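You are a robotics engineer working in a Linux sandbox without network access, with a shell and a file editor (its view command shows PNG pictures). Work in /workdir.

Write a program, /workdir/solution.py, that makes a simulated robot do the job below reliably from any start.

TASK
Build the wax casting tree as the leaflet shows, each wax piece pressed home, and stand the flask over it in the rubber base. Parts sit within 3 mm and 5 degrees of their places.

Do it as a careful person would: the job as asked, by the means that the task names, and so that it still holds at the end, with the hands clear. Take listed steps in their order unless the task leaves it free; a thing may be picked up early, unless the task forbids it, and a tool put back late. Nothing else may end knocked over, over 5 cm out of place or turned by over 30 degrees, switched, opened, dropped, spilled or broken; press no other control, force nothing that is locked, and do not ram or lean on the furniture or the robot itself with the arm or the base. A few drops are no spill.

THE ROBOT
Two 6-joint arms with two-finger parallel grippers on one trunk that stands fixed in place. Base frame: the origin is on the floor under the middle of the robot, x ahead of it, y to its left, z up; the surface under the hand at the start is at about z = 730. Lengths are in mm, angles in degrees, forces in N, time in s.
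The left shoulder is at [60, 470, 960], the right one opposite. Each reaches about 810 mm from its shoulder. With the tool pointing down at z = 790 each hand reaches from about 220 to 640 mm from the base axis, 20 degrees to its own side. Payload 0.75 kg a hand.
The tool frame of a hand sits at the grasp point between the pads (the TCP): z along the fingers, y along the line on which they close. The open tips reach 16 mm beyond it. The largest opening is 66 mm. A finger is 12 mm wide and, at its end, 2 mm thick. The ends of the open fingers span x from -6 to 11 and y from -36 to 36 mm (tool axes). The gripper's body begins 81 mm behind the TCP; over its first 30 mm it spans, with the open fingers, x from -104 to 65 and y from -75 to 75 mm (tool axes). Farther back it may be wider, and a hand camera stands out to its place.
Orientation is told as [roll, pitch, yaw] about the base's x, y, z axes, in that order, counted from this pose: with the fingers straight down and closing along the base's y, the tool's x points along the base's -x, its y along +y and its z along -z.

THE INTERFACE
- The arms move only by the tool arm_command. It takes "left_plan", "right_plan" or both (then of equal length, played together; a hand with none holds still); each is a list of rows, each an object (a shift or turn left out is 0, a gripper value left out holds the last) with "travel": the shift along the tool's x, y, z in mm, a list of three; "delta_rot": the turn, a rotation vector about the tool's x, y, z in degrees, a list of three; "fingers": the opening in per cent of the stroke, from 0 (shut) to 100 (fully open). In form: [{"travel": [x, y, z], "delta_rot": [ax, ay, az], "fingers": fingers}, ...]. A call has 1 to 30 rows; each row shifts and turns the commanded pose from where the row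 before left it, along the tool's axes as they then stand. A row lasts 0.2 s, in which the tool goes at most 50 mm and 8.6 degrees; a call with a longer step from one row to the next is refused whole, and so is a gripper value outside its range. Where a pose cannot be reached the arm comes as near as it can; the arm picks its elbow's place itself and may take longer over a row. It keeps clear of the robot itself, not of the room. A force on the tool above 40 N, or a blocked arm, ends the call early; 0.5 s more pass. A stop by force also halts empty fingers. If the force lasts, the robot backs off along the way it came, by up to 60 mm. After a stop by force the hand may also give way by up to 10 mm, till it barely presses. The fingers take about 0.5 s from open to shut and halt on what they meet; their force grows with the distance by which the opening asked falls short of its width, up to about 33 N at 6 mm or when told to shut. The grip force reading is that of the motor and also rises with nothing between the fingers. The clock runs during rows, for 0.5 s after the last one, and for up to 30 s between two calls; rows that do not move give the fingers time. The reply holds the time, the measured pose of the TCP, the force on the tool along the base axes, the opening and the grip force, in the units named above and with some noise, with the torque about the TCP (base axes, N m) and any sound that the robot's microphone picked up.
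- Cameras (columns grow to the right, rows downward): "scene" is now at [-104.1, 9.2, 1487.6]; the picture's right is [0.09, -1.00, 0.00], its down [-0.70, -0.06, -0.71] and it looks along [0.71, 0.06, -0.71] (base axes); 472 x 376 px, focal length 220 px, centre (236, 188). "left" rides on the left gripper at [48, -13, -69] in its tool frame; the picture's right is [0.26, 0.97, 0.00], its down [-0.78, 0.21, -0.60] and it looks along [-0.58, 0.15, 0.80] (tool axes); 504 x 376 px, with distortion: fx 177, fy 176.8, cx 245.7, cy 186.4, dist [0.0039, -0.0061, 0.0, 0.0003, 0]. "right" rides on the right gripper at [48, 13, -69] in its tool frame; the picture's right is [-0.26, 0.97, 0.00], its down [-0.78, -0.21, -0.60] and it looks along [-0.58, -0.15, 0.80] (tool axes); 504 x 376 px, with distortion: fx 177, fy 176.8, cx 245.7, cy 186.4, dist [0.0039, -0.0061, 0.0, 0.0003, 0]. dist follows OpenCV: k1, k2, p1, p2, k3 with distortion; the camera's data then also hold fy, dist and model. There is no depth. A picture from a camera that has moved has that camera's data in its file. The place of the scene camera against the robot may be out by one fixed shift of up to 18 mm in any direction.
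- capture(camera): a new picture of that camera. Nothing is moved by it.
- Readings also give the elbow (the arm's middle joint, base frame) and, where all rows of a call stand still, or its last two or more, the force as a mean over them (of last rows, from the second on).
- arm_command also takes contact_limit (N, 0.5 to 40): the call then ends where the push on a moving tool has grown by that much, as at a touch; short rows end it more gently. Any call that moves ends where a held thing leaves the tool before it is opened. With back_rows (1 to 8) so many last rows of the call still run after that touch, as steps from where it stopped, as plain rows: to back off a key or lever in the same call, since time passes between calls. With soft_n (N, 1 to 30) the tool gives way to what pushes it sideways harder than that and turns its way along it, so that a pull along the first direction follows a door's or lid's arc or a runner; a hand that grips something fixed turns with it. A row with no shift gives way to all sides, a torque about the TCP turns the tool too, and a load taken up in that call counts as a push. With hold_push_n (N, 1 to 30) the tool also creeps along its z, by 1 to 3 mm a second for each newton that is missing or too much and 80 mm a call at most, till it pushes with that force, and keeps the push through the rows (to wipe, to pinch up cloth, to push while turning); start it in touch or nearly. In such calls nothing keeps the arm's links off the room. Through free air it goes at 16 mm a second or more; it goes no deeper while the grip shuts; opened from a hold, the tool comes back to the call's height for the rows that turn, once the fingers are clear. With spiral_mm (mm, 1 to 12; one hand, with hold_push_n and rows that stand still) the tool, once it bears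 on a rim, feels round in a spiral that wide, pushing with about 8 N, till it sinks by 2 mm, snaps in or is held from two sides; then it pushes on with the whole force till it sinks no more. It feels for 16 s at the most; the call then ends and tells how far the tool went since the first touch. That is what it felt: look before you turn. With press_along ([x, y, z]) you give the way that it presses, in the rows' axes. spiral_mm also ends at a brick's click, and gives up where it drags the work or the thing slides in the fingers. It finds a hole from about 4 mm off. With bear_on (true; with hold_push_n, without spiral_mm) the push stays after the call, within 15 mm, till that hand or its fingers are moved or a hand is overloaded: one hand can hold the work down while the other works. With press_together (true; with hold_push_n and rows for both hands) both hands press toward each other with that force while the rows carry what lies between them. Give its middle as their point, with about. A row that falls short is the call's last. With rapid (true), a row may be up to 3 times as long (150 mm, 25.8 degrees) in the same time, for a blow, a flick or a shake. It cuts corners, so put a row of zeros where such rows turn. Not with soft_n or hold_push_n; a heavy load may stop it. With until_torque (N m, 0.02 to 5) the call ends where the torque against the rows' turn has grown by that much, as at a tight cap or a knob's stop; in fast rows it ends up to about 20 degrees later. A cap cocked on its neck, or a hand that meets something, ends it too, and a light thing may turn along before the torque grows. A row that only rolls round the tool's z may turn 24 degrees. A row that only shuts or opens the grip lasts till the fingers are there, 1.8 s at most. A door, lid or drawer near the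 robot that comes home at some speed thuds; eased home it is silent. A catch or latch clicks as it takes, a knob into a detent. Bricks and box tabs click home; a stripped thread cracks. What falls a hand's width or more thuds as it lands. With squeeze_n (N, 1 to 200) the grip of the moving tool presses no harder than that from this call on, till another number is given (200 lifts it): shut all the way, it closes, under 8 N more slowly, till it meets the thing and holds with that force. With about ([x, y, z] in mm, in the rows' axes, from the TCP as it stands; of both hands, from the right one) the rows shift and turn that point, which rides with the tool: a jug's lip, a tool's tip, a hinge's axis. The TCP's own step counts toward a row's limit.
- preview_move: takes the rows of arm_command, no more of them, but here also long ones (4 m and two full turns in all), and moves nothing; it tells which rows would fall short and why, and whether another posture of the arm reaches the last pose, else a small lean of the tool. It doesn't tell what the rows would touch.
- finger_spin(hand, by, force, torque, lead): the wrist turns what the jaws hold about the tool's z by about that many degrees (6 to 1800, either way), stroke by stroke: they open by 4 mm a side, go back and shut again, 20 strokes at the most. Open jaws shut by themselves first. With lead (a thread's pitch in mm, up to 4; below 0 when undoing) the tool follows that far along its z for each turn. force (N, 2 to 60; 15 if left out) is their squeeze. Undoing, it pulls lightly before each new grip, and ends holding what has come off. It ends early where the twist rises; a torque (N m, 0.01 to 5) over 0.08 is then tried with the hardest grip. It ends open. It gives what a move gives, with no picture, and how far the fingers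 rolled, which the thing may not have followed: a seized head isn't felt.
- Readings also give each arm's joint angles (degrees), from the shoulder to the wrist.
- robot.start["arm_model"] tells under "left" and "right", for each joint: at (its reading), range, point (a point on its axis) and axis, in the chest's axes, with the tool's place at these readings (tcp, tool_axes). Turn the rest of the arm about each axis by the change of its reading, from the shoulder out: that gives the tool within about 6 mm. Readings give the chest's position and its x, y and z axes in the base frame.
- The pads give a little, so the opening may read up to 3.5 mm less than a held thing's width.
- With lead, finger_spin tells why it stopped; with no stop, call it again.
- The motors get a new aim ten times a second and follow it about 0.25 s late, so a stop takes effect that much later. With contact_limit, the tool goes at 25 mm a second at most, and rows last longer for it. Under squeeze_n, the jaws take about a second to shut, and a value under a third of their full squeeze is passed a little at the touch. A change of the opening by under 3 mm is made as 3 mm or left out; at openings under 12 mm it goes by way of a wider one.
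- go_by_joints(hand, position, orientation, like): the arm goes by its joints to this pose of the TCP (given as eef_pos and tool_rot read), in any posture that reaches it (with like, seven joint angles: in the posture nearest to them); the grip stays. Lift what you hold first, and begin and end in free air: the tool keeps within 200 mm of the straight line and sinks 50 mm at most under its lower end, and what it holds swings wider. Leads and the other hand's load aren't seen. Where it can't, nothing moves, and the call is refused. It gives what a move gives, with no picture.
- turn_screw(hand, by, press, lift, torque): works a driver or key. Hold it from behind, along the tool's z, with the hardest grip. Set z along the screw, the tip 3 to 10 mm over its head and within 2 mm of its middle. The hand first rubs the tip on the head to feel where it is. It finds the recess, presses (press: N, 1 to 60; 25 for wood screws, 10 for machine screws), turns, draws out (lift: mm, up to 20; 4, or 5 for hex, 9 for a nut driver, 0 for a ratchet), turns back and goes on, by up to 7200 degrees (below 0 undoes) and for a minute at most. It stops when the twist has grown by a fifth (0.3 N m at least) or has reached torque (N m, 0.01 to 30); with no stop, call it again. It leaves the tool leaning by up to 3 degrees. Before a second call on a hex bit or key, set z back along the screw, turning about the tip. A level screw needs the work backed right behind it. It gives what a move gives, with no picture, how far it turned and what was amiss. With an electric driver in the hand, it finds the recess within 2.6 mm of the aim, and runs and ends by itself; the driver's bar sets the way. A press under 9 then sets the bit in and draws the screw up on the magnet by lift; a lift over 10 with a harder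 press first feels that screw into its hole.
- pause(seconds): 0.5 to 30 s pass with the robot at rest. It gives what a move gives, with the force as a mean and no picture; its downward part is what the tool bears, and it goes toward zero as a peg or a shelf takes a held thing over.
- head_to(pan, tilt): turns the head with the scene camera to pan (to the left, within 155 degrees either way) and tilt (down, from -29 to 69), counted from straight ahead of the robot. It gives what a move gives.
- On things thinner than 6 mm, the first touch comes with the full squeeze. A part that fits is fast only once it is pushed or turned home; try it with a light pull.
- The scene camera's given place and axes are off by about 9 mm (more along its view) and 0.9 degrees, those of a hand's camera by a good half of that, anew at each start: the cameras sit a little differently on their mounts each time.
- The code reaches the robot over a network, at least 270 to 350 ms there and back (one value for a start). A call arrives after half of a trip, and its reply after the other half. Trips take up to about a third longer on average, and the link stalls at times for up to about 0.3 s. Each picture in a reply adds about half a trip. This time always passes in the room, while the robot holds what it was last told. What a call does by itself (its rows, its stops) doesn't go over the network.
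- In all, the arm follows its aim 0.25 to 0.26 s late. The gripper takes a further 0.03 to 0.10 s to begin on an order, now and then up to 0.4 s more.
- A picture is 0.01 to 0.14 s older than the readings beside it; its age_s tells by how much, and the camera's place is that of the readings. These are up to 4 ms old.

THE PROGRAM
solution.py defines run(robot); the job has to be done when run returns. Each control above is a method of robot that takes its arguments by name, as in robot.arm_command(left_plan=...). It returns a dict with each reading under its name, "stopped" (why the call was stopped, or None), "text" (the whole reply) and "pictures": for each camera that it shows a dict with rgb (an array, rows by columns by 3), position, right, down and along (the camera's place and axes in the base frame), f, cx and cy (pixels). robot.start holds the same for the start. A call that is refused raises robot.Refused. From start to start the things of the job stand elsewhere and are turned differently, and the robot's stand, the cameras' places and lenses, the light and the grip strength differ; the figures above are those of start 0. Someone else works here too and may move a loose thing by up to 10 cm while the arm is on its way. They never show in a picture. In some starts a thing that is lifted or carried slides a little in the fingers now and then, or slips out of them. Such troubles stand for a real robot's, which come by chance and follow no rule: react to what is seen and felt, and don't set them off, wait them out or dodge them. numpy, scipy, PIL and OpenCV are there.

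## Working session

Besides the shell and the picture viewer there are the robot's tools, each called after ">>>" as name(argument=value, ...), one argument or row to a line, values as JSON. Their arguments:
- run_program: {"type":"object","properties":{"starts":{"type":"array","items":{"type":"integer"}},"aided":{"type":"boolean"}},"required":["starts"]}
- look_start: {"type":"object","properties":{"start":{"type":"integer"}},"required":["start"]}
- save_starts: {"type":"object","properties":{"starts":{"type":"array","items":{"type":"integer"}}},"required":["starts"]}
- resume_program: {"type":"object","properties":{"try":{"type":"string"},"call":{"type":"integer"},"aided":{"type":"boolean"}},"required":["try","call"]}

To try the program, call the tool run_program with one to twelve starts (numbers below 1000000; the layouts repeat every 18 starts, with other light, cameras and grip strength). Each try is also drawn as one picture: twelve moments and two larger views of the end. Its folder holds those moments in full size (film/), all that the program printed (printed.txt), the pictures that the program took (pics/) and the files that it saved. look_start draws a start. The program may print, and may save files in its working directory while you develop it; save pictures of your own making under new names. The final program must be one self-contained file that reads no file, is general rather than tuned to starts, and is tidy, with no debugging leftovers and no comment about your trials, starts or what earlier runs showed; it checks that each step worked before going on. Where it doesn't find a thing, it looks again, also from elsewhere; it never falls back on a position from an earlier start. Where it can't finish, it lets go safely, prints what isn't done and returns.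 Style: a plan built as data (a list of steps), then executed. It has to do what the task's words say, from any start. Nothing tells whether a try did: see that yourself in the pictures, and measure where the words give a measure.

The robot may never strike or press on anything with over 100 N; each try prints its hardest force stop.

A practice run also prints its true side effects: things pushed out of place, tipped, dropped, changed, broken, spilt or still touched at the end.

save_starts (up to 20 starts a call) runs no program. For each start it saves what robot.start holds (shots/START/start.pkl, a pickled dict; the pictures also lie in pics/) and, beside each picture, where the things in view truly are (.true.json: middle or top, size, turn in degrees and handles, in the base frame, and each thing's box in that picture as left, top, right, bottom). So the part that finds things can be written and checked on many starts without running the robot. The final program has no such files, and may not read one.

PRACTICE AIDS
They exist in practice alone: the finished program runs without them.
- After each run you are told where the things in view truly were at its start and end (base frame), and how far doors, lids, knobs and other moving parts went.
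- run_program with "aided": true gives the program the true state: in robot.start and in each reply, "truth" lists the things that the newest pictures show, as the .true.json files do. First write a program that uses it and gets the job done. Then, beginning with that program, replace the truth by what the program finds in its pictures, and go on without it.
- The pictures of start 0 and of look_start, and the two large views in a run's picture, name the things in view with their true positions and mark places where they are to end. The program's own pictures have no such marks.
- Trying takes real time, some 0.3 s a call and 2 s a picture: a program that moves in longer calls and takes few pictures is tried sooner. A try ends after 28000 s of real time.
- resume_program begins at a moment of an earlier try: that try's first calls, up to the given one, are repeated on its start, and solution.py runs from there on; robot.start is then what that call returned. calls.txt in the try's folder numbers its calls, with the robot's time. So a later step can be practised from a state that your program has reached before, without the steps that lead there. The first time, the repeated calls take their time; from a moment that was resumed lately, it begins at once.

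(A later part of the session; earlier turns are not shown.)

>>> run_program(
  starts=[142,160,153,150,151,144,147,149,157,159,161,145],
  aided=false,
)

```text
start 142: the program ran to its end; ended at 2515 s after 912 calls; force stops 1, the hardest at 40 N; side effects: sprue base tipped; picture: runs/043_start142/film.png
truly, at the start (base frame, mm): steel casting flask middle [459.0, -365.0, 809.0], turned 127.0 degrees; red wax tier middle [572.0, -43.0, 762.0], turned -169.0 degrees; green wax tier middle [334.0, -364.0, 766.0], turned -116.0 degrees; beeswax ring middle [360.0, 210.0, 762.0], turned -90.0 degrees; beeswax ring middle [360.0, 160.0, 762.0], turned -90.0 degrees; beeswax ring middle [360.0, 110.0, 762.0], turned -90.0 degrees; beeswax ring middle [360.0, 60.0, 762.0], turned -90.0 degrees; beeswax leaf middle [450.0, 210.0, 765.0], turned -90.0 degrees; beeswax leaf middle [450.0, 160.0, 765.0], turned -90.0 degrees; beeswax leaf middle [450.0, 110.0, 765.0], turned -90.0 degrees; beeswax leaf middle [450.0, 60.0, 765.0], turned -90.0 degrees; beeswax fan middle [540.0, 110.0, 764.0], turned -90.0 degrees; rubber sprue base middle [470.0, -80.0, 750.0], turned -90.0 degrees; casting kit board middle [450.0, -80.0, 741.0], turned -90.0 degrees; casting tree leaflet middle [732.0, -94.0, 863.0], turned -91.0 degrees
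truly, at the end (base frame, mm): steel casting flask middle [548.0, -259.0, 783.0], turned -145.0 degrees; red wax tier middle [480.0, -139.0, 794.0], turned -151.0 degrees; green wax tier middle [489.0, -178.0, 797.0], turned -151.0 degrees; beeswax ring middle [477.0, -158.0, 769.0], turned -151.0 degrees; beeswax ring middle [509.0, -149.0, 788.0], turned -152.0 degrees; beeswax ring middle [458.0, -159.0, 802.0], turned -152.0 degrees; beeswax ring middle [490.0, -151.0, 821.0], turned -151.0 degrees; beeswax leaf middle [474.0, -209.0, 787.0], turned -151.0 degrees; beeswax leaf middle [482.0, -204.0, 821.0], turned -152.0 degrees; striped cloth middle [465.0, 413.0, 757.0], its own corners [[564.0, 461.0, 748.0], [596.0, 416.0, 744.0], [375.0, 295.0, 730.0], [369.0, 464.0, 730.0]], 29% lying open; cloth box middle [400.0, 765.0, 755.0], turned -90.0 degrees; rubber sprue base middle [475.0, -115.0, 792.0], turned -150.0 degrees; cedar lid middle [647.0, 765.0, 748.0], turned -90.0 degrees
Done: find the board.
Done: find the tiers and the flask.
  ! call 68 None ['heard: snap']
Done: press the red tier into the base.
Done: bring the cups within reach.
  ! call 116 None ['heard: snap']
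  ! call 148 None ['heard: snap']
  ! call 180 None ['heard: snap']
  ! call 213 None ['heard: snap']
Done: press the rings into the red cups.
  ! call 248 None ['heard: snap']
Done: press the green tier into the red one.
  ! call 281 None ['heard: snap']
  ! call 310 None ['heard: snap']
  ! call 339 None ['heard: snap']
  ! call 378 None ['heard: snap']
Done: press the leaves into the green cups.
  ! call 413 None ['heard: snap']
Done: press the fan into the top.
Done: leave the tree square to the board.
  ! call 470 stopped in row 7 (right hand): the force on the tool passed its limit at 40 N (the readings are from after the stop); the commanded pose is now the measured one ['stopped in row 7 (right hand): the force on the tool passed its limit at 40 N (the readings are from after the stop); the commanded pose is now the measured one']
Trying again: the right arm was stopped.
Trying again: the right arm finds no free way.
Starting the step anew: the flask cannot be put down.
Trying again: the flask is not where it was.
Trying again: the flask is nowhere to be seen.
Trying again: the flask is nowhere to be seen.
Trying again: the flask is nowhere to be seen.
Trying again: the flask is nowhere to be seen.
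Trying again: the flask is nowhere to be seen.
Giving up: the flask is nowhere to be seen.
Not done: stand the flask in the base; take the hands clear.

start 160: the program ran to its end; ended at 1190 s after 517 calls; force stops 0; side effects: none; picture: runs/043_start160/film.png
truly, at the start (base frame, mm): steel casting flask middle [459.0, -365.0, 809.0], turned 127.0 degrees; red wax tier middle [572.0, -43.0, 762.0], turned -169.0 degrees; green wax tier middle [334.0, -364.0, 766.0], turned -116.0 degrees; beeswax ring middle [360.0, 210.0, 762.0], turned -90.0 degrees; beeswax ring middle [360.0, 160.0, 762.0], turned -90.0 degrees; beeswax ring middle [360.0, 110.0, 762.0], turned -90.0 degrees; beeswax ring middle [360.0, 60.0, 762.0], turned -90.0 degrees; beeswax leaf middle [450.0, 210.0, 765.0], turned -90.0 degrees; beeswax leaf middle [450.0, 160.0, 765.0], turned -90.0 degrees; beeswax leaf middle [450.0, 110.0, 765.0], turned -90.0 degrees; beeswax leaf middle [450.0, 60.0, 765.0], turned -90.0 degrees; beeswax fan middle [540.0, 110.0, 764.0], turned -90.0 degrees; rubber sprue base middle [470.0, -80.0, 750.0], turned -90.0 degrees; casting kit board middle [450.0, -80.0, 741.0], turned -90.0 degrees; striped cloth middle [465.0, 413.0, 757.0], its own corners [[564.0, 461.0, 748.0], [596.0, 416.0, 744.0], [375.0, 295.0, 730.0], [369.0, 464.0, 730.0]], 29% lying open
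truly, at the end (base frame, mm): steel casting flask middle [470.0, -81.0, 817.0], turned -61.0 degrees; red wax tier middle [470.0, -80.0, 774.0], turned 178.0 degrees; green wax tier middle [470.0, -80.0, 814.0], turned -92.0 degrees; beeswax ring middle [469.0, -107.0, 790.0], turned -92.0 degrees; beeswax ring middle [443.0, -79.0, 790.0], turned -92.0 degrees; beeswax ring middle [470.0, -53.0, 790.0], turned -92.0 degrees; beeswax leaf middle [451.0, -97.0, 840.0], turned -93.0 degrees; beeswax leaf middle [488.0, -63.0, 840.0], turned -93.0 degrees; beeswax leaf middle [453.0, -62.0, 840.0], turned -92.0 degrees; striped cloth middle [465.0, 413.0, 757.0], its own corners [[564.0, 461.0, 748.0], [596.0, 416.0, 744.0], [375.0, 295.0, 730.0], [369.0, 464.0, 730.0]], 29% lying open; cloth box middle [400.0, 765.0, 755.0], turned -90.0 degrees; cedar lid middle [647.0, 765.0, 748.0], turned -90.0 degrees
Done: find the board.
Done: find the tiers and the flask.
  ! call 69 None ['heard: snap']
Done: press the red tier into the base.
Done: bring the cups within reach.
  ! call 127 None ['heard: snap']
  ! call 159 None ['heard: snap']
  ! call 197 None ['heard: snap']
  ! call 227 None ['heard: snap']
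Done: press the rings into the red cups.
  ! call 264 None ['heard: snap']
Done: press the green tier into the red one.
  ! call 297 None ['heard: snap']
  ! call 337 None ['heard: snap']
  ! call 370 None ['heard: snap']
  ! call 405 None ['heard: snap']
Done: press the leaves into the green cups.
  ! call 437 None ['heard: snap']
Done: press the fan into the top.
Done: leave the tree square to the board.
Done: stand the flask in the base.
Done: take the hands clear.

start 153: the program ran to its end; ended at 1222 s after 533 calls; force stops 0; side effects: none; picture: runs/043_start153/film.png
truly, at the start (base frame, mm): steel casting flask middle [465.0, -319.0, 809.0], turned 60.0 degrees; red wax tier middle [309.0, -353.0, 762.0], turned -53.0 degrees; green wax tier middle [314.0, -108.0, 766.0], turned 178.0 degrees; beeswax ring middle [360.0, 210.0, 762.0], turned -90.0 degrees; beeswax ring middle [360.0, 160.0, 762.0], turned -90.0 degrees; beeswax ring middle [360.0, 110.0, 762.0], turned -90.0 degrees; beeswax ring middle [360.0, 60.0, 762.0], turned -90.0 degrees; beeswax leaf middle [450.0, 210.0, 765.0], turned -90.0 degrees; beeswax leaf middle [450.0, 160.0, 765.0], turned -90.0 degrees; beeswax leaf middle [450.0, 110.0, 765.0], turned -90.0 degrees; beeswax leaf middle [450.0, 60.0, 765.0], turned -90.0 degrees; beeswax fan middle [540.0, 110.0, 764.0], turned -90.0 degrees; rubber sprue base middle [470.0, -80.0, 750.0], turned -90.0 degrees; casting kit board middle [450.0, -80.0, 741.0], turned -90.0 degrees; striped cloth middle [465.0, 413.0, 757.0], its own corners [[564.0, 461.0, 748.0], [596.0, 416.0, 744.0], [375.0, 295.0, 730.0], [369.0, 464.0, 730.0]], 29% lying open; casting tree leaflet middle [722.0, -88.0, 863.0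], turned -90.0 degrees
truly, at the end (base frame, mm): steel casting flask middle [471.0, -81.0, 817.0], turned 75.0 degrees; red wax tier middle [471.0, -81.0, 774.0], turned 90.0 degrees; green wax tier middle [471.0, -81.0, 814.0], turned 180.0 degrees; beeswax ring middle [498.0, -81.0, 790.0], turned -88.0 degrees; beeswax ring middle [444.0, -81.0, 790.0], turned -90.0 degrees; beeswax ring middle [471.0, -54.0, 790.0], turned -90.0 degrees; beeswax leaf middle [489.0, -63.0, 840.0], turned -93.0 degrees; beeswax leaf middle [453.0, -63.0, 840.0], turned -92.0 degrees; beeswax fan middle [471.0, -81.0, 852.0], turned -88.0 degrees; striped cloth middle [465.0, 413.0, 757.0], its own corners [[564.0, 461.0, 748.0], [596.0, 416.0, 744.0], [375.0, 295.0, 730.0], [369.0, 464.0, 730.0]], 29% lying open; cloth box middle [400.0, 765.0, 755.0], turned -90.0 degrees; cedar lid middle [647.0, 765.0, 748.0], turned -90.0 degrees
Done: find the board.
Done: find the tiers and the flask.
  ! call 60 None ['heard: snap']
Done: press the red tier into the base.
Done: bring the cups within reach.
  ! call 110 None ['heard: snap']
  ! call 179 None ['heard: snap']
  ! call 214 None ['heard: snap']
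  ! call 247 None ['heard: snap']
Done: press the rings into the red cups.
  ! call 285 None ['heard: snap']
Done: press the green tier into the red one.
  ! call 323 None ['heard: snap']
  ! call 356 None ['heard: snap']
  ! call 391 None ['heard: snap']
  ! call 426 None ['heard: snap']
Done: press the leaves into the green cups.
  ! call 460 None ['heard: snap']
Done: press the fan into the top.
Done: leave the tree square to the board.
Done: stand the flask in the base.
Done: take the hands clear.

start 150: the program ran to its end; ended at 1191 s after 532 calls; force stops 0; side effects: none; picture: runs/043_start150/film.png
truly, at the start (base frame, mm): steel casting flask middle [609.0, -260.0, 809.0], turned -171.0 degrees; red wax tier middle [601.0, -111.0, 762.0], turned 17.0 degrees; green wax tier middle [442.0, 68.0, 766.0], turned 78.0 degrees; beeswax ring middle [460.0, 310.0, 762.0], turned -90.0 degrees; beeswax ring middle [460.0, 260.0, 762.0], turned -90.0 degrees; beeswax ring middle [460.0, 210.0, 762.0], turned -90.0 degrees; beeswax ring middle [460.0, 160.0, 762.0], turned -90.0 degrees; beeswax leaf middle [550.0, 310.0, 765.0], turned -90.0 degrees; beeswax leaf middle [550.0, 260.0, 765.0], turned -90.0 degrees; beeswax leaf middle [550.0, 210.0, 765.0], turned -90.0 degrees; beeswax fan middle [640.0, 210.0, 764.0], turned -90.0 degrees; rubber sprue base middle [570.0, 20.0, 750.0], turned -90.0 degrees; casting kit board middle [550.0, 20.0, 741.0], turned -90.0 degrees; striped cloth middle [565.0, 513.0, 757.0], its own corners [[664.0, 561.0, 748.0], [696.0, 516.0, 744.0], [475.0, 395.0, 730.0], [469.0, 564.0, 730.0]], 29% lying open
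truly, at the end (base frame, mm): steel casting flask middle [571.0, 19.0, 817.0], turned -120.0 degrees; red wax tier middle [570.0, 19.0, 774.0], turned 90.0 degrees; green wax tier middle [570.0, 19.0, 814.0], turned 90.0 degrees; beeswax ring middle [597.0, 19.0, 790.0], turned -89.0 degrees; beeswax ring middle [543.0, 19.0, 790.0], turned -91.0 degrees; beeswax ring middle [570.0, 46.0, 790.0], turned -88.0 degrees; beeswax leaf middle [588.0, 37.0, 840.0], turned -92.0 degrees; beeswax leaf middle [552.0, 37.0, 840.0], turned -93.0 degrees; beeswax fan middle [570.0, 19.0, 852.0], turned -90.0 degrees; striped cloth middle [565.0, 513.0, 757.0], its own corners [[664.0, 561.0, 748.0], [696.0, 516.0, 744.0], [475.0, 395.0, 730.0], [469.0, 564.0, 730.0]], 29% lying open
Done: find the board.
Done: find the tiers and the flask.
  ! call 66 None ['heard: snap']
Done: press the red tier into the base.
Done: bring the cups within reach.
  ! call 119 None ['heard: snap']
  ! call 151 None ['heard: snap']
  ! call 184 None ['heard: snap']
  ! call 215 None ['heard: snap']
Done: press the rings into the red cups.
  ! call 249 None ['heard: snap']
Done: press the green tier into the red one.
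  ! call 287 None ['heard: snap']
  ! call 321 None ['heard: snap']
  ! call 348 None ['heard: snap']
  ! call 380 None ['heard: snap']
Done: press the leaves into the green cups.
  ! call 446 None ['heard: snap']
Done: press the fan into the top.
Done: leave the tree square to the board.
Done: stand the flask in the base.
Done: take the hands clear.

start 151: the program ran to its end; ended at 1374 s after 573 calls; force stops 0; side effects: none; picture: runs/043_start151/film.png
truly, at the start (base frame, mm): steel casting flask middle [567.0, -290.0, 809.0], turned -180.0 degrees; red wax tier middle [396.0, -246.0, 762.0], turned -170.0 degrees; green wax tier middle [408.0, -15.0, 766.0], turned -52.0 degrees; beeswax ring middle [460.0, 260.0, 762.0], turned -90.0 degrees; beeswax ring middle [460.0, 210.0, 762.0], turned -90.0 degrees; beeswax ring middle [460.0, 160.0, 762.0], turned -90.0 degrees; beeswax ring middle [460.0, 110.0, 762.0], turned -90.0 degrees; beeswax leaf middle [550.0, 260.0, 765.0], turned -90.0 degrees; beeswax leaf middle [550.0, 210.0, 765.0], turned -90.0 degrees; beeswax leaf middle [550.0, 160.0, 765.0], turned -90.0 degrees; beeswax leaf middle [550.0, 110.0, 765.0], turned -90.0 degrees; beeswax fan middle [640.0, 160.0, 764.0], turned -90.0 degrees; casting kit board middle [550.0, -30.0, 741.0], turned -90.0 degrees; rubber sprue base middle [570.0, -30.0, 750.0], turned -90.0 degrees; striped cloth middle [565.0, 463.0, 757.0], its own corners [[664.0, 511.0, 748.0], [696.0, 466.0, 744.0], [475.0, 345.0, 730.0], [469.0, 514.0, 730.0]], 29% lying open
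truly, at the end (base frame, mm): steel casting flask middle [571.0, -30.0, 817.0], turned -122.0 degrees; red wax tier middle [571.0, -30.0, 774.0], turned -91.0 degrees; green wax tier middle [571.0, -30.0, 814.0], turned 179.0 degrees; beeswax ring middle [598.0, -31.0, 790.0], turned -92.0 degrees; beeswax ring middle [544.0, -29.0, 790.0], turned -90.0 degrees; beeswax ring middle [571.0, -3.0, 790.0], turned -93.0 degrees; beeswax leaf middle [553.0, -47.0, 840.0], turned -92.0 degrees; beeswax leaf middle [588.0, -48.0, 840.0], turned -92.0 degrees; beeswax leaf middle [589.0, -13.0, 840.0], turned -92.0 degrees; beeswax leaf middle [553.0, -12.0, 840.0], turned -92.0 degrees; beeswax fan middle [571.0, -30.0, 852.0], turned -92.0 degrees; striped cloth middle [565.0, 463.0, 757.0], its own corners [[664.0, 511.0, 748.0], [696.0, 466.0, 744.0], [475.0, 345.0, 730.0], [469.0, 514.0, 730.0]], 29% lying open; cloth box middle [500.0, 815.0, 755.0], turned -90.0 degrees
Done: find the board.
Done: find the tiers and the flask.
  ! call 74 None ['heard: snap']
Done: press the red tier into the base.
Done: bring the cups within reach.
  ! call 142 None ['heard: snap']
  ! call 169 None ['heard: snap']
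  ! call 224 None ['heard: snap']
  ! call 250 None ['heard: snap']
Done: press the rings into the red cups.
  ! call 295 None ['heard: snap']
Done: press the green tier into the red one.
  ! call 338 None ['heard: snap']
  ! call 370 None ['heard: snap']
  ! call 400 None ['heard: snap']
  ! call 434 None ['heard: snap']
Done: press the leaves into the green cups.
  ! call 503 None ['heard: snap']
Done: press the fan into the top.
Done: leave the tree square to the board.
Done: stand the flask in the base.
Done: take the hands clear.

start 144: the program ran to its end; ended at 1073 s after 490 calls; force stops 0; side effects: none; picture: runs/043_start144/film.png
truly, at the start (base frame, mm): steel casting flask middle [488.0, -87.0, 809.0], turned 91.0 degrees; red wax tier middle [367.0, 65.0, 762.0], turned -173.0 degrees; green wax tier middle [566.0, 19.0, 766.0], turned 56.0 degrees; beeswax ring middle [360.0, 360.0, 762.0], turned -90.0 degrees; beeswax ring middle [360.0, 310.0, 762.0], turned -90.0 degrees; beeswax ring middle [360.0, 260.0, 762.0], turned -90.0 degrees; beeswax ring middle [360.0, 210.0, 762.0], turned -90.0 degrees; beeswax leaf middle [450.0, 360.0, 765.0], turned -90.0 degrees; beeswax leaf middle [450.0, 310.0, 765.0], turned -90.0 degrees; beeswax leaf middle [450.0, 260.0, 765.0], turned -90.0 degrees; beeswax leaf middle [450.0, 210.0, 765.0], turned -90.0 degrees; casting kit board middle [450.0, 70.0, 741.0], turned -90.0 degrees; rubber sprue base middle [470.0, 70.0, 750.0], turned -90.0 degrees; striped cloth middle [465.0, 563.0, 757.0], its own corners [[564.0, 611.0, 748.0], [596.0, 566.0, 744.0], [375.0, 445.0, 730.0], [369.0, 614.0, 730.0]], 29% lying open
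truly, at the end (base frame, mm): steel casting flask middle [470.0, 69.0, 817.0], turned 92.0 degrees; red wax tier middle [470.0, 70.0, 774.0], turned -178.0 degrees; green wax tier middle [470.0, 70.0, 814.0], turned 92.0 degrees; beeswax ring middle [443.0, 70.0, 790.0], turned -87.0 degrees; beeswax ring middle [469.0, 97.0, 790.0], turned -87.0 degrees; beeswax leaf middle [453.0, 52.0, 840.0], turned -89.0 degrees; beeswax leaf middle [487.0, 89.0, 840.0], turned -88.0 degrees; beeswax leaf middle [452.0, 87.0, 840.0], turned -87.0 degrees; beeswax fan middle [470.0, 70.0, 852.0], turned -88.0 degrees; striped cloth middle [465.0, 563.0, 757.0], its own corners [[564.0, 611.0, 748.0], [596.0, 566.0, 744.0], [375.0, 445.0, 730.0], [369.0, 614.0, 730.0]], 29% lying open
Done: find the board.
Done: find the tiers and the flask.
  ! call 66 None ['heard: snap']
Done: press the red tier into the base.
Done: bring the cups within reach.
  ! call 99 None ['heard: snap']
  ! call 129 None ['heard: snap']
  ! call 161 None ['heard: snap']
  ! call 213 None ['heard: snap']
Done: press the rings into the red cups.
  ! call 254 None ['heard: snap']
Done: press the green tier into the red one.
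  ! call 288 None ['heard: snap']
  ! call 318 None ['heard: snap']
  ! call 367 None ['heard: snap']
  ! call 401 None ['heard: snap']
Done: press the leaves into the green cups.
  ! call 435 None ['heard: snap']
Done: press the fan into the top.
Done: leave the tree square to the board.
Done: stand the flask in the base.
Done: take the hands clear.

start 147: the program ran to its end; ended at 1092 s after 461 calls; force stops 0; side effects: none; picture: runs/043_start147/film.png
truly, at the start (base frame, mm): steel casting flask middle [494.0, -247.0, 809.0], turned -80.0 degrees; red wax tier middle [350.0, -194.0, 762.0], turned -6.0 degrees; green wax tier middle [340.0, -436.0, 748.0], turned 102.0 degrees; beeswax ring middle [310.0, 210.0, 762.0], turned -90.0 degrees; beeswax ring middle [310.0, 160.0, 762.0], turned -90.0 degrees; beeswax ring middle [310.0, 110.0, 762.0], turned -90.0 degrees; beeswax ring middle [310.0, 60.0, 762.0], turned -90.0 degrees; beeswax leaf middle [400.0, 210.0, 765.0], turned -90.0 degrees; beeswax leaf middle [400.0, 160.0, 765.0], turned -90.0 degrees; beeswax leaf middle [400.0, 110.0, 765.0], turned -90.0 degrees; beeswax leaf middle [400.0, 60.0, 765.0], turned -90.0 degrees; beeswax fan middle [490.0, 110.0, 764.0], turned -90.0 degrees; rubber sprue base middle [420.0, -80.0, 750.0], turned -90.0 degrees; casting kit board middle [400.0, -80.0, 741.0], turned -90.0 degrees; casting tree leaflet middle [674.0, 12.0, 863.0], turned -91.0 degrees; striped cloth middle [415.0, 413.0, 757.0], its own corners [[514.0, 461.0, 748.0], [546.0, 416.0, 744.0], [325.0, 295.0, 730.0], [319.0, 464.0, 730.0]], 29% lying open
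truly, at the end (base frame, mm): steel casting flask middle [419.0, -80.0, 817.0], turned -15.0 degrees; red wax tier middle [419.0, -80.0, 774.0], turned -179.0 degrees; green wax tier middle [419.0, -80.0, 814.0], turned -89.0 degrees; beeswax ring middle [446.0, -79.0, 790.0], turned -89.0 degrees; beeswax ring middle [419.0, -53.0, 790.0], turned -89.0 degrees; beeswax leaf middle [402.0, -98.0, 840.0], turned -90.0 degrees; beeswax leaf middle [437.0, -62.0, 840.0], turned -90.0 degrees; beeswax leaf middle [402.0, -62.0, 840.0], turned -90.0 degrees; striped cloth middle [415.0, 413.0, 757.0], its own corners [[514.0, 461.0, 748.0], [546.0, 416.0, 744.0], [325.0, 295.0, 730.0], [319.0, 464.0, 730.0]], 29% lying open; cloth box middle [350.0, 765.0, 755.0], turned -90.0 degrees; cedar lid middle [597.0, 765.0, 748.0], turned -90.0 degrees
Done: find the board.
Done: find the tiers and the flask.
  ! call 64 None ['heard: snap']
Done: press the red tier into the base.
Done: bring the cups within reach.
  ! call 98 None ['heard: snap']
  ! call 129 None ['heard: snap']
  ! call 159 None ['heard: snap']
  ! call 190 None ['heard: snap']
Done: press the rings into the red cups.
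  ! call 229 None ['heard: snap']
Done: press the green tier into the red one.
  ! call 265 None ['heard: snap']
  ! call 294 None ['heard: snap']
  ! call 328 None ['heard: snap']
  ! call 359 None ['heard: snap']
Done: press the leaves into the green cups.
  ! call 389 None ['heard: snap']
Done: press the fan into the top.
Done: leave the tree square to the board.
Done: stand the flask in the base.
Done: take the hands clear.

start 149: the program ran to its end; ended at 1050 s after 458 calls; force stops 0; side effects: none; picture: runs/043_start149/film.png
truly, at the start (base frame, mm): steel casting flask middle [481.0, -229.0, 809.0], turned 105.0 degrees; red wax tier middle [390.0, -190.0, 759.0], turned 90.0 degrees; green wax tier middle [298.0, 14.0, 766.0], turned 86.0 degrees; beeswax ring middle [360.0, 360.0, 762.0], turned -90.0 degrees; beeswax ring middle [360.0, 310.0, 762.0], turned -90.0 degrees; beeswax ring middle [360.0, 260.0, 762.0], turned -90.0 degrees; beeswax ring middle [360.0, 210.0, 762.0], turned -90.0 degrees; beeswax leaf middle [450.0, 360.0, 765.0], turned -90.0 degrees; beeswax leaf middle [450.0, 310.0, 765.0], turned -90.0 degrees; beeswax leaf middle [450.0, 260.0, 765.0], turned -90.0 degrees; beeswax leaf middle [450.0, 210.0, 765.0], turned -90.0 degrees; beeswax fan middle [540.0, 260.0, 764.0], turned -90.0 degrees; casting kit board middle [450.0, 70.0, 741.0], turned -90.0 degrees; rubber sprue base middle [470.0, 70.0, 750.0], turned -90.0 degrees; striped cloth middle [465.0, 563.0, 757.0], its own corners [[564.0, 611.0, 748.0], [596.0, 566.0, 744.0], [375.0, 445.0, 730.0], [369.0, 614.0, 730.0]], 29% lying open
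truly, at the end (base frame, mm): steel casting flask middle [471.0, 69.0, 817.0], turned 74.0 degrees; red wax tier middle [471.0, 69.0, 774.0], turned -178.0 degrees; green wax tier middle [471.0, 69.0, 814.0], turned 92.0 degrees; beeswax ring middle [444.0, 68.0, 790.0], turned -88.0 degrees; beeswax ring middle [470.0, 96.0, 790.0], turned -87.0 degrees; beeswax leaf middle [454.0, 51.0, 840.0], turned -88.0 degrees; beeswax leaf middle [489.0, 52.0, 840.0], turned -90.0 degrees; beeswax leaf middle [452.0, 86.0, 840.0], turned -90.0 degrees; striped cloth middle [465.0, 563.0, 757.0], its own corners [[564.0, 611.0, 748.0], [596.0, 566.0, 744.0], [375.0, 445.0, 730.0], [369.0, 614.0, 730.0]], 29% lying open
Done: find the board.
Done: find the tiers and the flask.
  ! call 63 None ['heard: snap']
Done: press the red tier into the base.
Done: bring the cups within reach.
  ! call 98 None ['heard: snap']
  ! call 132 None ['heard: snap']
  ! call 163 None ['heard: snap']
  ! call 188 None ['heard: snap']
Done: press the rings into the red cups.
  ! call 224 None ['heard: snap']
Done: press the green tier into the red one.
  ! call 255 None ['heard: snap']
  ! call 287 None ['heard: snap']
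  ! call 319 None ['heard: snap']
  ! call 350 None ['heard: snap']
Done: press the leaves into the green cups.
  ! call 381 None ['heard: snap']
Done: press the fan into the top.
Done: leave the tree square to the board.
Done: stand the flask in the base.
Done: take the hands clear.

start 157: the program ran to its end; ended at 1050 s after 437 calls; force stops 0; side effects: none; picture: runs/043_start157/film.png
truly, at the start (base frame, mm): steel casting flask middle [451.0, -113.0, 809.0], turned 161.0 degrees; red wax tier middle [300.0, -257.0, 760.0], turned 146.0 degrees; green wax tier middle [460.0, -288.0, 766.0], turned 161.0 degrees; beeswax ring middle [310.0, 310.0, 762.0], turned -90.0 degrees; beeswax ring middle [310.0, 260.0, 762.0], turned -90.0 degrees; beeswax ring middle [310.0, 210.0, 762.0], turned -90.0 degrees; beeswax ring middle [310.0, 160.0, 762.0], turned -90.0 degrees; beeswax leaf middle [400.0, 310.0, 765.0], turned -90.0 degrees; beeswax leaf middle [400.0, 260.0, 765.0], turned -90.0 degrees; beeswax leaf middle [400.0, 210.0, 765.0], turned -90.0 degrees; beeswax leaf middle [400.0, 160.0, 765.0], turned -90.0 degrees; beeswax fan middle [490.0, 210.0, 764.0], turned -90.0 degrees; rubber sprue base middle [420.0, 20.0, 750.0], turned -90.0 degrees; casting kit board middle [400.0, 20.0, 741.0], turned -90.0 degrees; striped cloth middle [415.0, 513.0, 757.0], its own corners [[514.0, 561.0, 748.0], [546.0, 516.0, 744.0], [325.0, 395.0, 730.0], [319.0, 564.0, 730.0]], 29% lying open; casting tree leaflet middle [677.0, 16.0, 863.0], turned -89.0 degrees
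truly, at the end (base frame, mm): steel casting flask middle [420.0, 20.0, 817.0], turned -89.0 degrees; red wax tier middle [420.0, 20.0, 774.0], turned -90.0 degrees; green wax tier middle [420.0, 20.0, 814.0], turned -89.0 degrees; beeswax ring middle [420.0, -7.0, 790.0], turned -89.0 degrees; beeswax ring middle [393.0, 21.0, 790.0], turned -90.0 degrees; beeswax ring middle [420.0, 47.0, 790.0], turned -87.0 degrees; beeswax leaf middle [403.0, 3.0, 840.0], turned -90.0 degrees; beeswax leaf middle [438.0, 3.0, 840.0], turned -92.0 degrees; beeswax leaf middle [402.0, 38.0, 840.0], turned -89.0 degrees; striped cloth middle [415.0, 513.0, 757.0], its own corners [[514.0, 561.0, 748.0], [546.0, 516.0, 744.0], [325.0, 395.0, 730.0], [319.0, 564.0, 730.0]], 29% lying open
Done: find the board.
Done: find the tiers and the flask.
  ! call 62 None ['heard: snap']
Done: press the red tier into the base.
Done: bring the cups within reach.
  ! call 91 None ['heard: snap']
  ! call 124 None ['heard: snap']
  ! call 151 None ['heard: snap']
  ! call 184 None ['heard: snap']
Done: press the rings into the red cups.
  ! call 220 None ['heard: snap']
Done: press the green tier into the red one.
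  ! call 255 None ['heard: snap']
  ! call 286 None ['heard: snap']
  ! call 318 None ['heard: snap']
  ! call 350 None ['heard: snap']
Done: press the leaves into the green cups.
  ! call 383 None ['heard: snap']
Done: press the fan into the top.
Done: leave the tree square to the board.
Done: stand the flask in the base.
Done: take the hands clear.

start 159: the program ran to its end; ended at 1419 s after 593 calls; force stops 0; side effects: none; picture: runs/043_start159/film.png
truly, at the start (base frame, mm): steel casting flask middle [337.0, -150.0, 809.0], turned -25.0 degrees; red wax tier middle [441.0, -370.0, 762.0], turned 153.0 degrees; green wax tier middle [577.0, -210.0, 766.0], turned 137.0 degrees; beeswax ring middle [360.0, 160.0, 762.0], turned -90.0 degrees; beeswax ring middle [360.0, 110.0, 762.0], turned -90.0 degrees; beeswax ring middle [360.0, 60.0, 762.0], turned -90.0 degrees; beeswax ring middle [360.0, 10.0, 762.0], turned -90.0 degrees; beeswax leaf middle [450.0, 160.0, 765.0], turned -90.0 degrees; beeswax leaf middle [450.0, 110.0, 765.0], turned -90.0 degrees; beeswax leaf middle [450.0, 60.0, 765.0], turned -90.0 degrees; beeswax leaf middle [450.0, 10.0, 765.0], turned -90.0 degrees; beeswax fan middle [540.0, 60.0, 764.0], turned -90.0 degrees; striped cloth middle [465.0, 363.0, 757.0], its own corners [[564.0, 411.0, 748.0], [596.0, 366.0, 744.0], [375.0, 245.0, 730.0], [369.0, 414.0, 730.0]], 29% lying open; rubber sprue base middle [470.0, -130.0, 750.0], turned -90.0 degrees; casting kit board middle [450.0, -130.0, 741.0], turned -90.0 degrees
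truly, at the end (base frame, mm): steel casting flask middle [470.0, -131.0, 817.0], turned -16.0 degrees; red wax tier middle [470.0, -131.0, 774.0], turned 179.0 degrees; green wax tier middle [470.0, -131.0, 814.0], turned 179.0 degrees; beeswax ring middle [470.0, -158.0, 790.0], turned -91.0 degrees; beeswax ring middle [470.0, -104.0, 790.0], turned -90.0 degrees; beeswax leaf middle [452.0, -148.0, 840.0], turned -90.0 degrees; beeswax leaf middle [452.0, -113.0, 840.0], turned -91.0 degrees; striped cloth middle [465.0, 363.0, 757.0], its own corners [[564.0, 411.0, 748.0], [596.0, 366.0, 744.0], [375.0, 245.0, 730.0], [369.0, 414.0, 730.0]], 29% lying open; cloth box middle [400.0, 715.0, 755.0], turned -90.0 degrees; cedar lid middle [647.0, 715.0, 748.0], turned -90.0 degrees; rubber sprue base middle [470.0, -131.0, 750.0], turned -90.0 degrees; casting kit board middle [450.0, -130.0, 741.0], turned -90.0 degrees
Done: find the board.
Done: find the tiers and the flask.
  ! call 80 None ['heard: snap']
Done: press the red tier into the base.
Done: bring the cups within reach.
  ! call 113 None ['heard: snap']
  ! call 143 None ['heard: snap']
  ! call 177 None ['heard: snap']
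  ! call 220 None ['heard: snap']
Done: press the rings into the red cups.
  ! call 255 None ['heard: snap']
Done: press the green tier into the red one.
  ! call 291 None ['heard: snap']
  ! call 330 None ['heard: snap']
  ! call 366 None ['heard: snap']
  ! call 436 None ['heard: snap']
Done: press the leaves into the green cups.
  ! call 521 None ['heard: snap']
Done: press the fan into the top.
Done: leave the tree square to the board.
Done: stand the flask in the base.
Done: take the hands clear.

start 161: the program ran to its end; ended at 1048 s after 440 calls; force stops 0; side effects: none; picture: runs/043_start161/film.png
truly, at the start (base frame, mm): steel casting flask middle [483.0, -283.0, 809.0], turned 135.0 degrees; red wax tier middle [343.0, -331.0, 750.0], turned -129.0 degrees; green wax tier middle [385.0, -179.0, 766.0], turned -81.0 degrees; beeswax ring middle [360.0, 310.0, 762.0], turned -90.0 degrees; beeswax ring middle [360.0, 260.0, 762.0], turned -90.0 degrees; beeswax ring middle [360.0, 210.0, 762.0], turned -90.0 degrees; beeswax ring middle [360.0, 160.0, 762.0], turned -90.0 degrees; beeswax leaf middle [450.0, 310.0, 765.0], turned -90.0 degrees; beeswax leaf middle [450.0, 260.0, 765.0], turned -90.0 degrees; beeswax leaf middle [450.0, 210.0, 765.0], turned -90.0 degrees; beeswax leaf middle [450.0, 160.0, 765.0], turned -90.0 degrees; beeswax fan middle [540.0, 210.0, 764.0], turned -90.0 degrees; rubber sprue base middle [470.0, 20.0, 750.0], turned -90.0 degrees; casting kit board middle [450.0, 20.0, 741.0], turned -90.0 degrees; striped cloth middle [465.0, 513.0, 757.0], its own corners [[564.0, 561.0, 748.0], [596.0, 516.0, 744.0], [375.0, 395.0, 730.0], [369.0, 564.0, 730.0]], 29% lying open; casting tree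 leaflet middle [727.0, -1.0, 863.0], turned -90.0 degrees
truly, at the end (base frame, mm): steel casting flask middle [472.0, 18.0, 817.0], turned -92.0 degrees; red wax tier middle [471.0, 20.0, 774.0], turned -3.0 degrees; green wax tier middle [471.0, 20.0, 814.0], turned -3.0 degrees; beeswax ring middle [470.0, -7.0, 790.0], turned -93.0 degrees; beeswax ring middle [444.0, 21.0, 790.0], turned -92.0 degrees; beeswax ring middle [473.0, 47.0, 790.0], turned -92.0 degrees; beeswax leaf middle [453.0, 3.0, 840.0], turned -93.0 degrees; beeswax leaf middle [454.0, 38.0, 840.0], turned -91.0 degrees; beeswax fan middle [471.0, 20.0, 852.0], turned -93.0 degrees; striped cloth middle [465.0, 513.0, 757.0], its own corners [[564.0, 561.0, 748.0], [596.0, 516.0, 744.0], [375.0, 395.0, 730.0], [369.0, 564.0, 730.0]], 29% lying open
Done: find the board.
Done: find the tiers and the flask.
  ! call 64 None ['heard: snap']
Done: press the red tier into the base.
Done: bring the cups within reach.
  ! call 100 None ['heard: snap']
  ! call 129 None ['heard: snap']
  ! call 161 None ['heard: snap']
  ! call 190 None ['heard: snap']
Done: press the rings into the red cups.
  ! call 223 None ['heard: snap']
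Done: press the green tier into the red one.
  ! call 256 None ['heard: snap']
  ! call 288 None ['heard: snap']
  ! call 321 None ['heard: snap']
  ! call 350 None ['heard: snap']
Done: press the leaves into the green cups.
  ! call 385 None ['heard: snap']
Done: press the fan into the top.
Done: leave the tree square to the board.
Done: stand the flask in the base.
Done: take the hands clear.

start 145: the program ran to its end; ended at 1103 s after 453 calls; force stops 0; side effects: none; picture: runs/043_start145/film.png
truly, at the start (base frame, mm): steel casting flask middle [462.0, -238.0, 809.0], turned 41.0 degrees; red wax tier middle [290.0, -183.0, 760.0], turned 120.0 degrees; green wax tier middle [369.0, -350.0, 766.0], turned 89.0 degrees; beeswax ring middle [310.0, 210.0, 762.0], turned -90.0 degrees; beeswax ring middle [310.0, 160.0, 762.0], turned -90.0 degrees; beeswax ring middle [310.0, 110.0, 762.0], turned -90.0 degrees; beeswax ring middle [310.0, 60.0, 762.0], turned -90.0 degrees; beeswax leaf middle [400.0, 210.0, 765.0], turned -90.0 degrees; beeswax leaf middle [400.0, 160.0, 765.0], turned -90.0 degrees; beeswax leaf middle [400.0, 110.0, 765.0], turned -90.0 degrees; beeswax leaf middle [400.0, 60.0, 765.0], turned -90.0 degrees; beeswax fan middle [490.0, 110.0, 764.0], turned -90.0 degrees; rubber sprue base middle [420.0, -80.0, 750.0], turned -90.0 degrees; casting kit board middle [400.0, -80.0, 741.0], turned -90.0 degrees; striped cloth middle [415.0, 413.0, 757.0], its own corners [[514.0, 461.0, 748.0], [546.0, 416.0, 744.0], [325.0, 295.0, 730.0], [319.0, 464.0, 730.0]], 29% lying open; casting tree leaflet middle [681.0, -134.0, 863.0], turned -90.0 degrees
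truly, at the end (base frame, mm): steel casting flask middle [420.0, -80.0, 817.0], turned 74.0 degrees; red wax tier middle [420.0, -79.0, 774.0], turned 90.0 degrees; green wax tier middle [420.0, -79.0, 814.0], turned 0.0 degrees; beeswax ring middle [420.0, -52.0, 790.0], turned -89.0 degrees; beeswax leaf middle [402.0, -97.0, 840.0], turned -91.0 degrees; beeswax leaf middle [437.0, -97.0, 840.0], turned -90.0 degrees; beeswax leaf middle [437.0, -62.0, 840.0], turned -90.0 degrees; beeswax leaf middle [402.0, -61.0, 840.0], turned -91.0 degrees; striped cloth middle [415.0, 413.0, 757.0], its own corners [[514.0, 461.0, 748.0], [546.0, 416.0, 744.0], [325.0, 295.0, 730.0], [319.0, 464.0, 730.0]], 29% lying open; cloth box middle [350.0, 765.0, 755.0], turned -90.0 degrees; cedar lid middle [597.0, 765.0, 748.0], turned -90.0 degrees; casting tree leaflet middle [681.0, -134.0, 863.0], turned -90.0 degrees
Done: find the board.
Done: find the tiers and the flask.
  ! call 61 None ['heard: snap']
Done: press the red tier into the base.
Done: bring the cups within reach.
  ! call 89 None ['heard: snap']
  ! call 124 None ['heard: snap']
  ! call 154 None ['heard: snap']
  ! call 186 None ['heard: snap']
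Done: press the rings into the red cups.
  ! call 224 None ['heard: snap']
Done: press the green tier into the red one.
  ! call 262 None ['heard: snap']
  ! call 298 None ['heard: snap']
  ! call 331 None ['heard: snap']
  ! call 364 None ['heard: snap']
Done: press the leaves into the green cups.
  ! call 393 None ['heard: snap']
Done: press the fan into the top.
Done: leave the tree square to the board.
Done: stand the flask in the base.
Done: take the hands clear.
```

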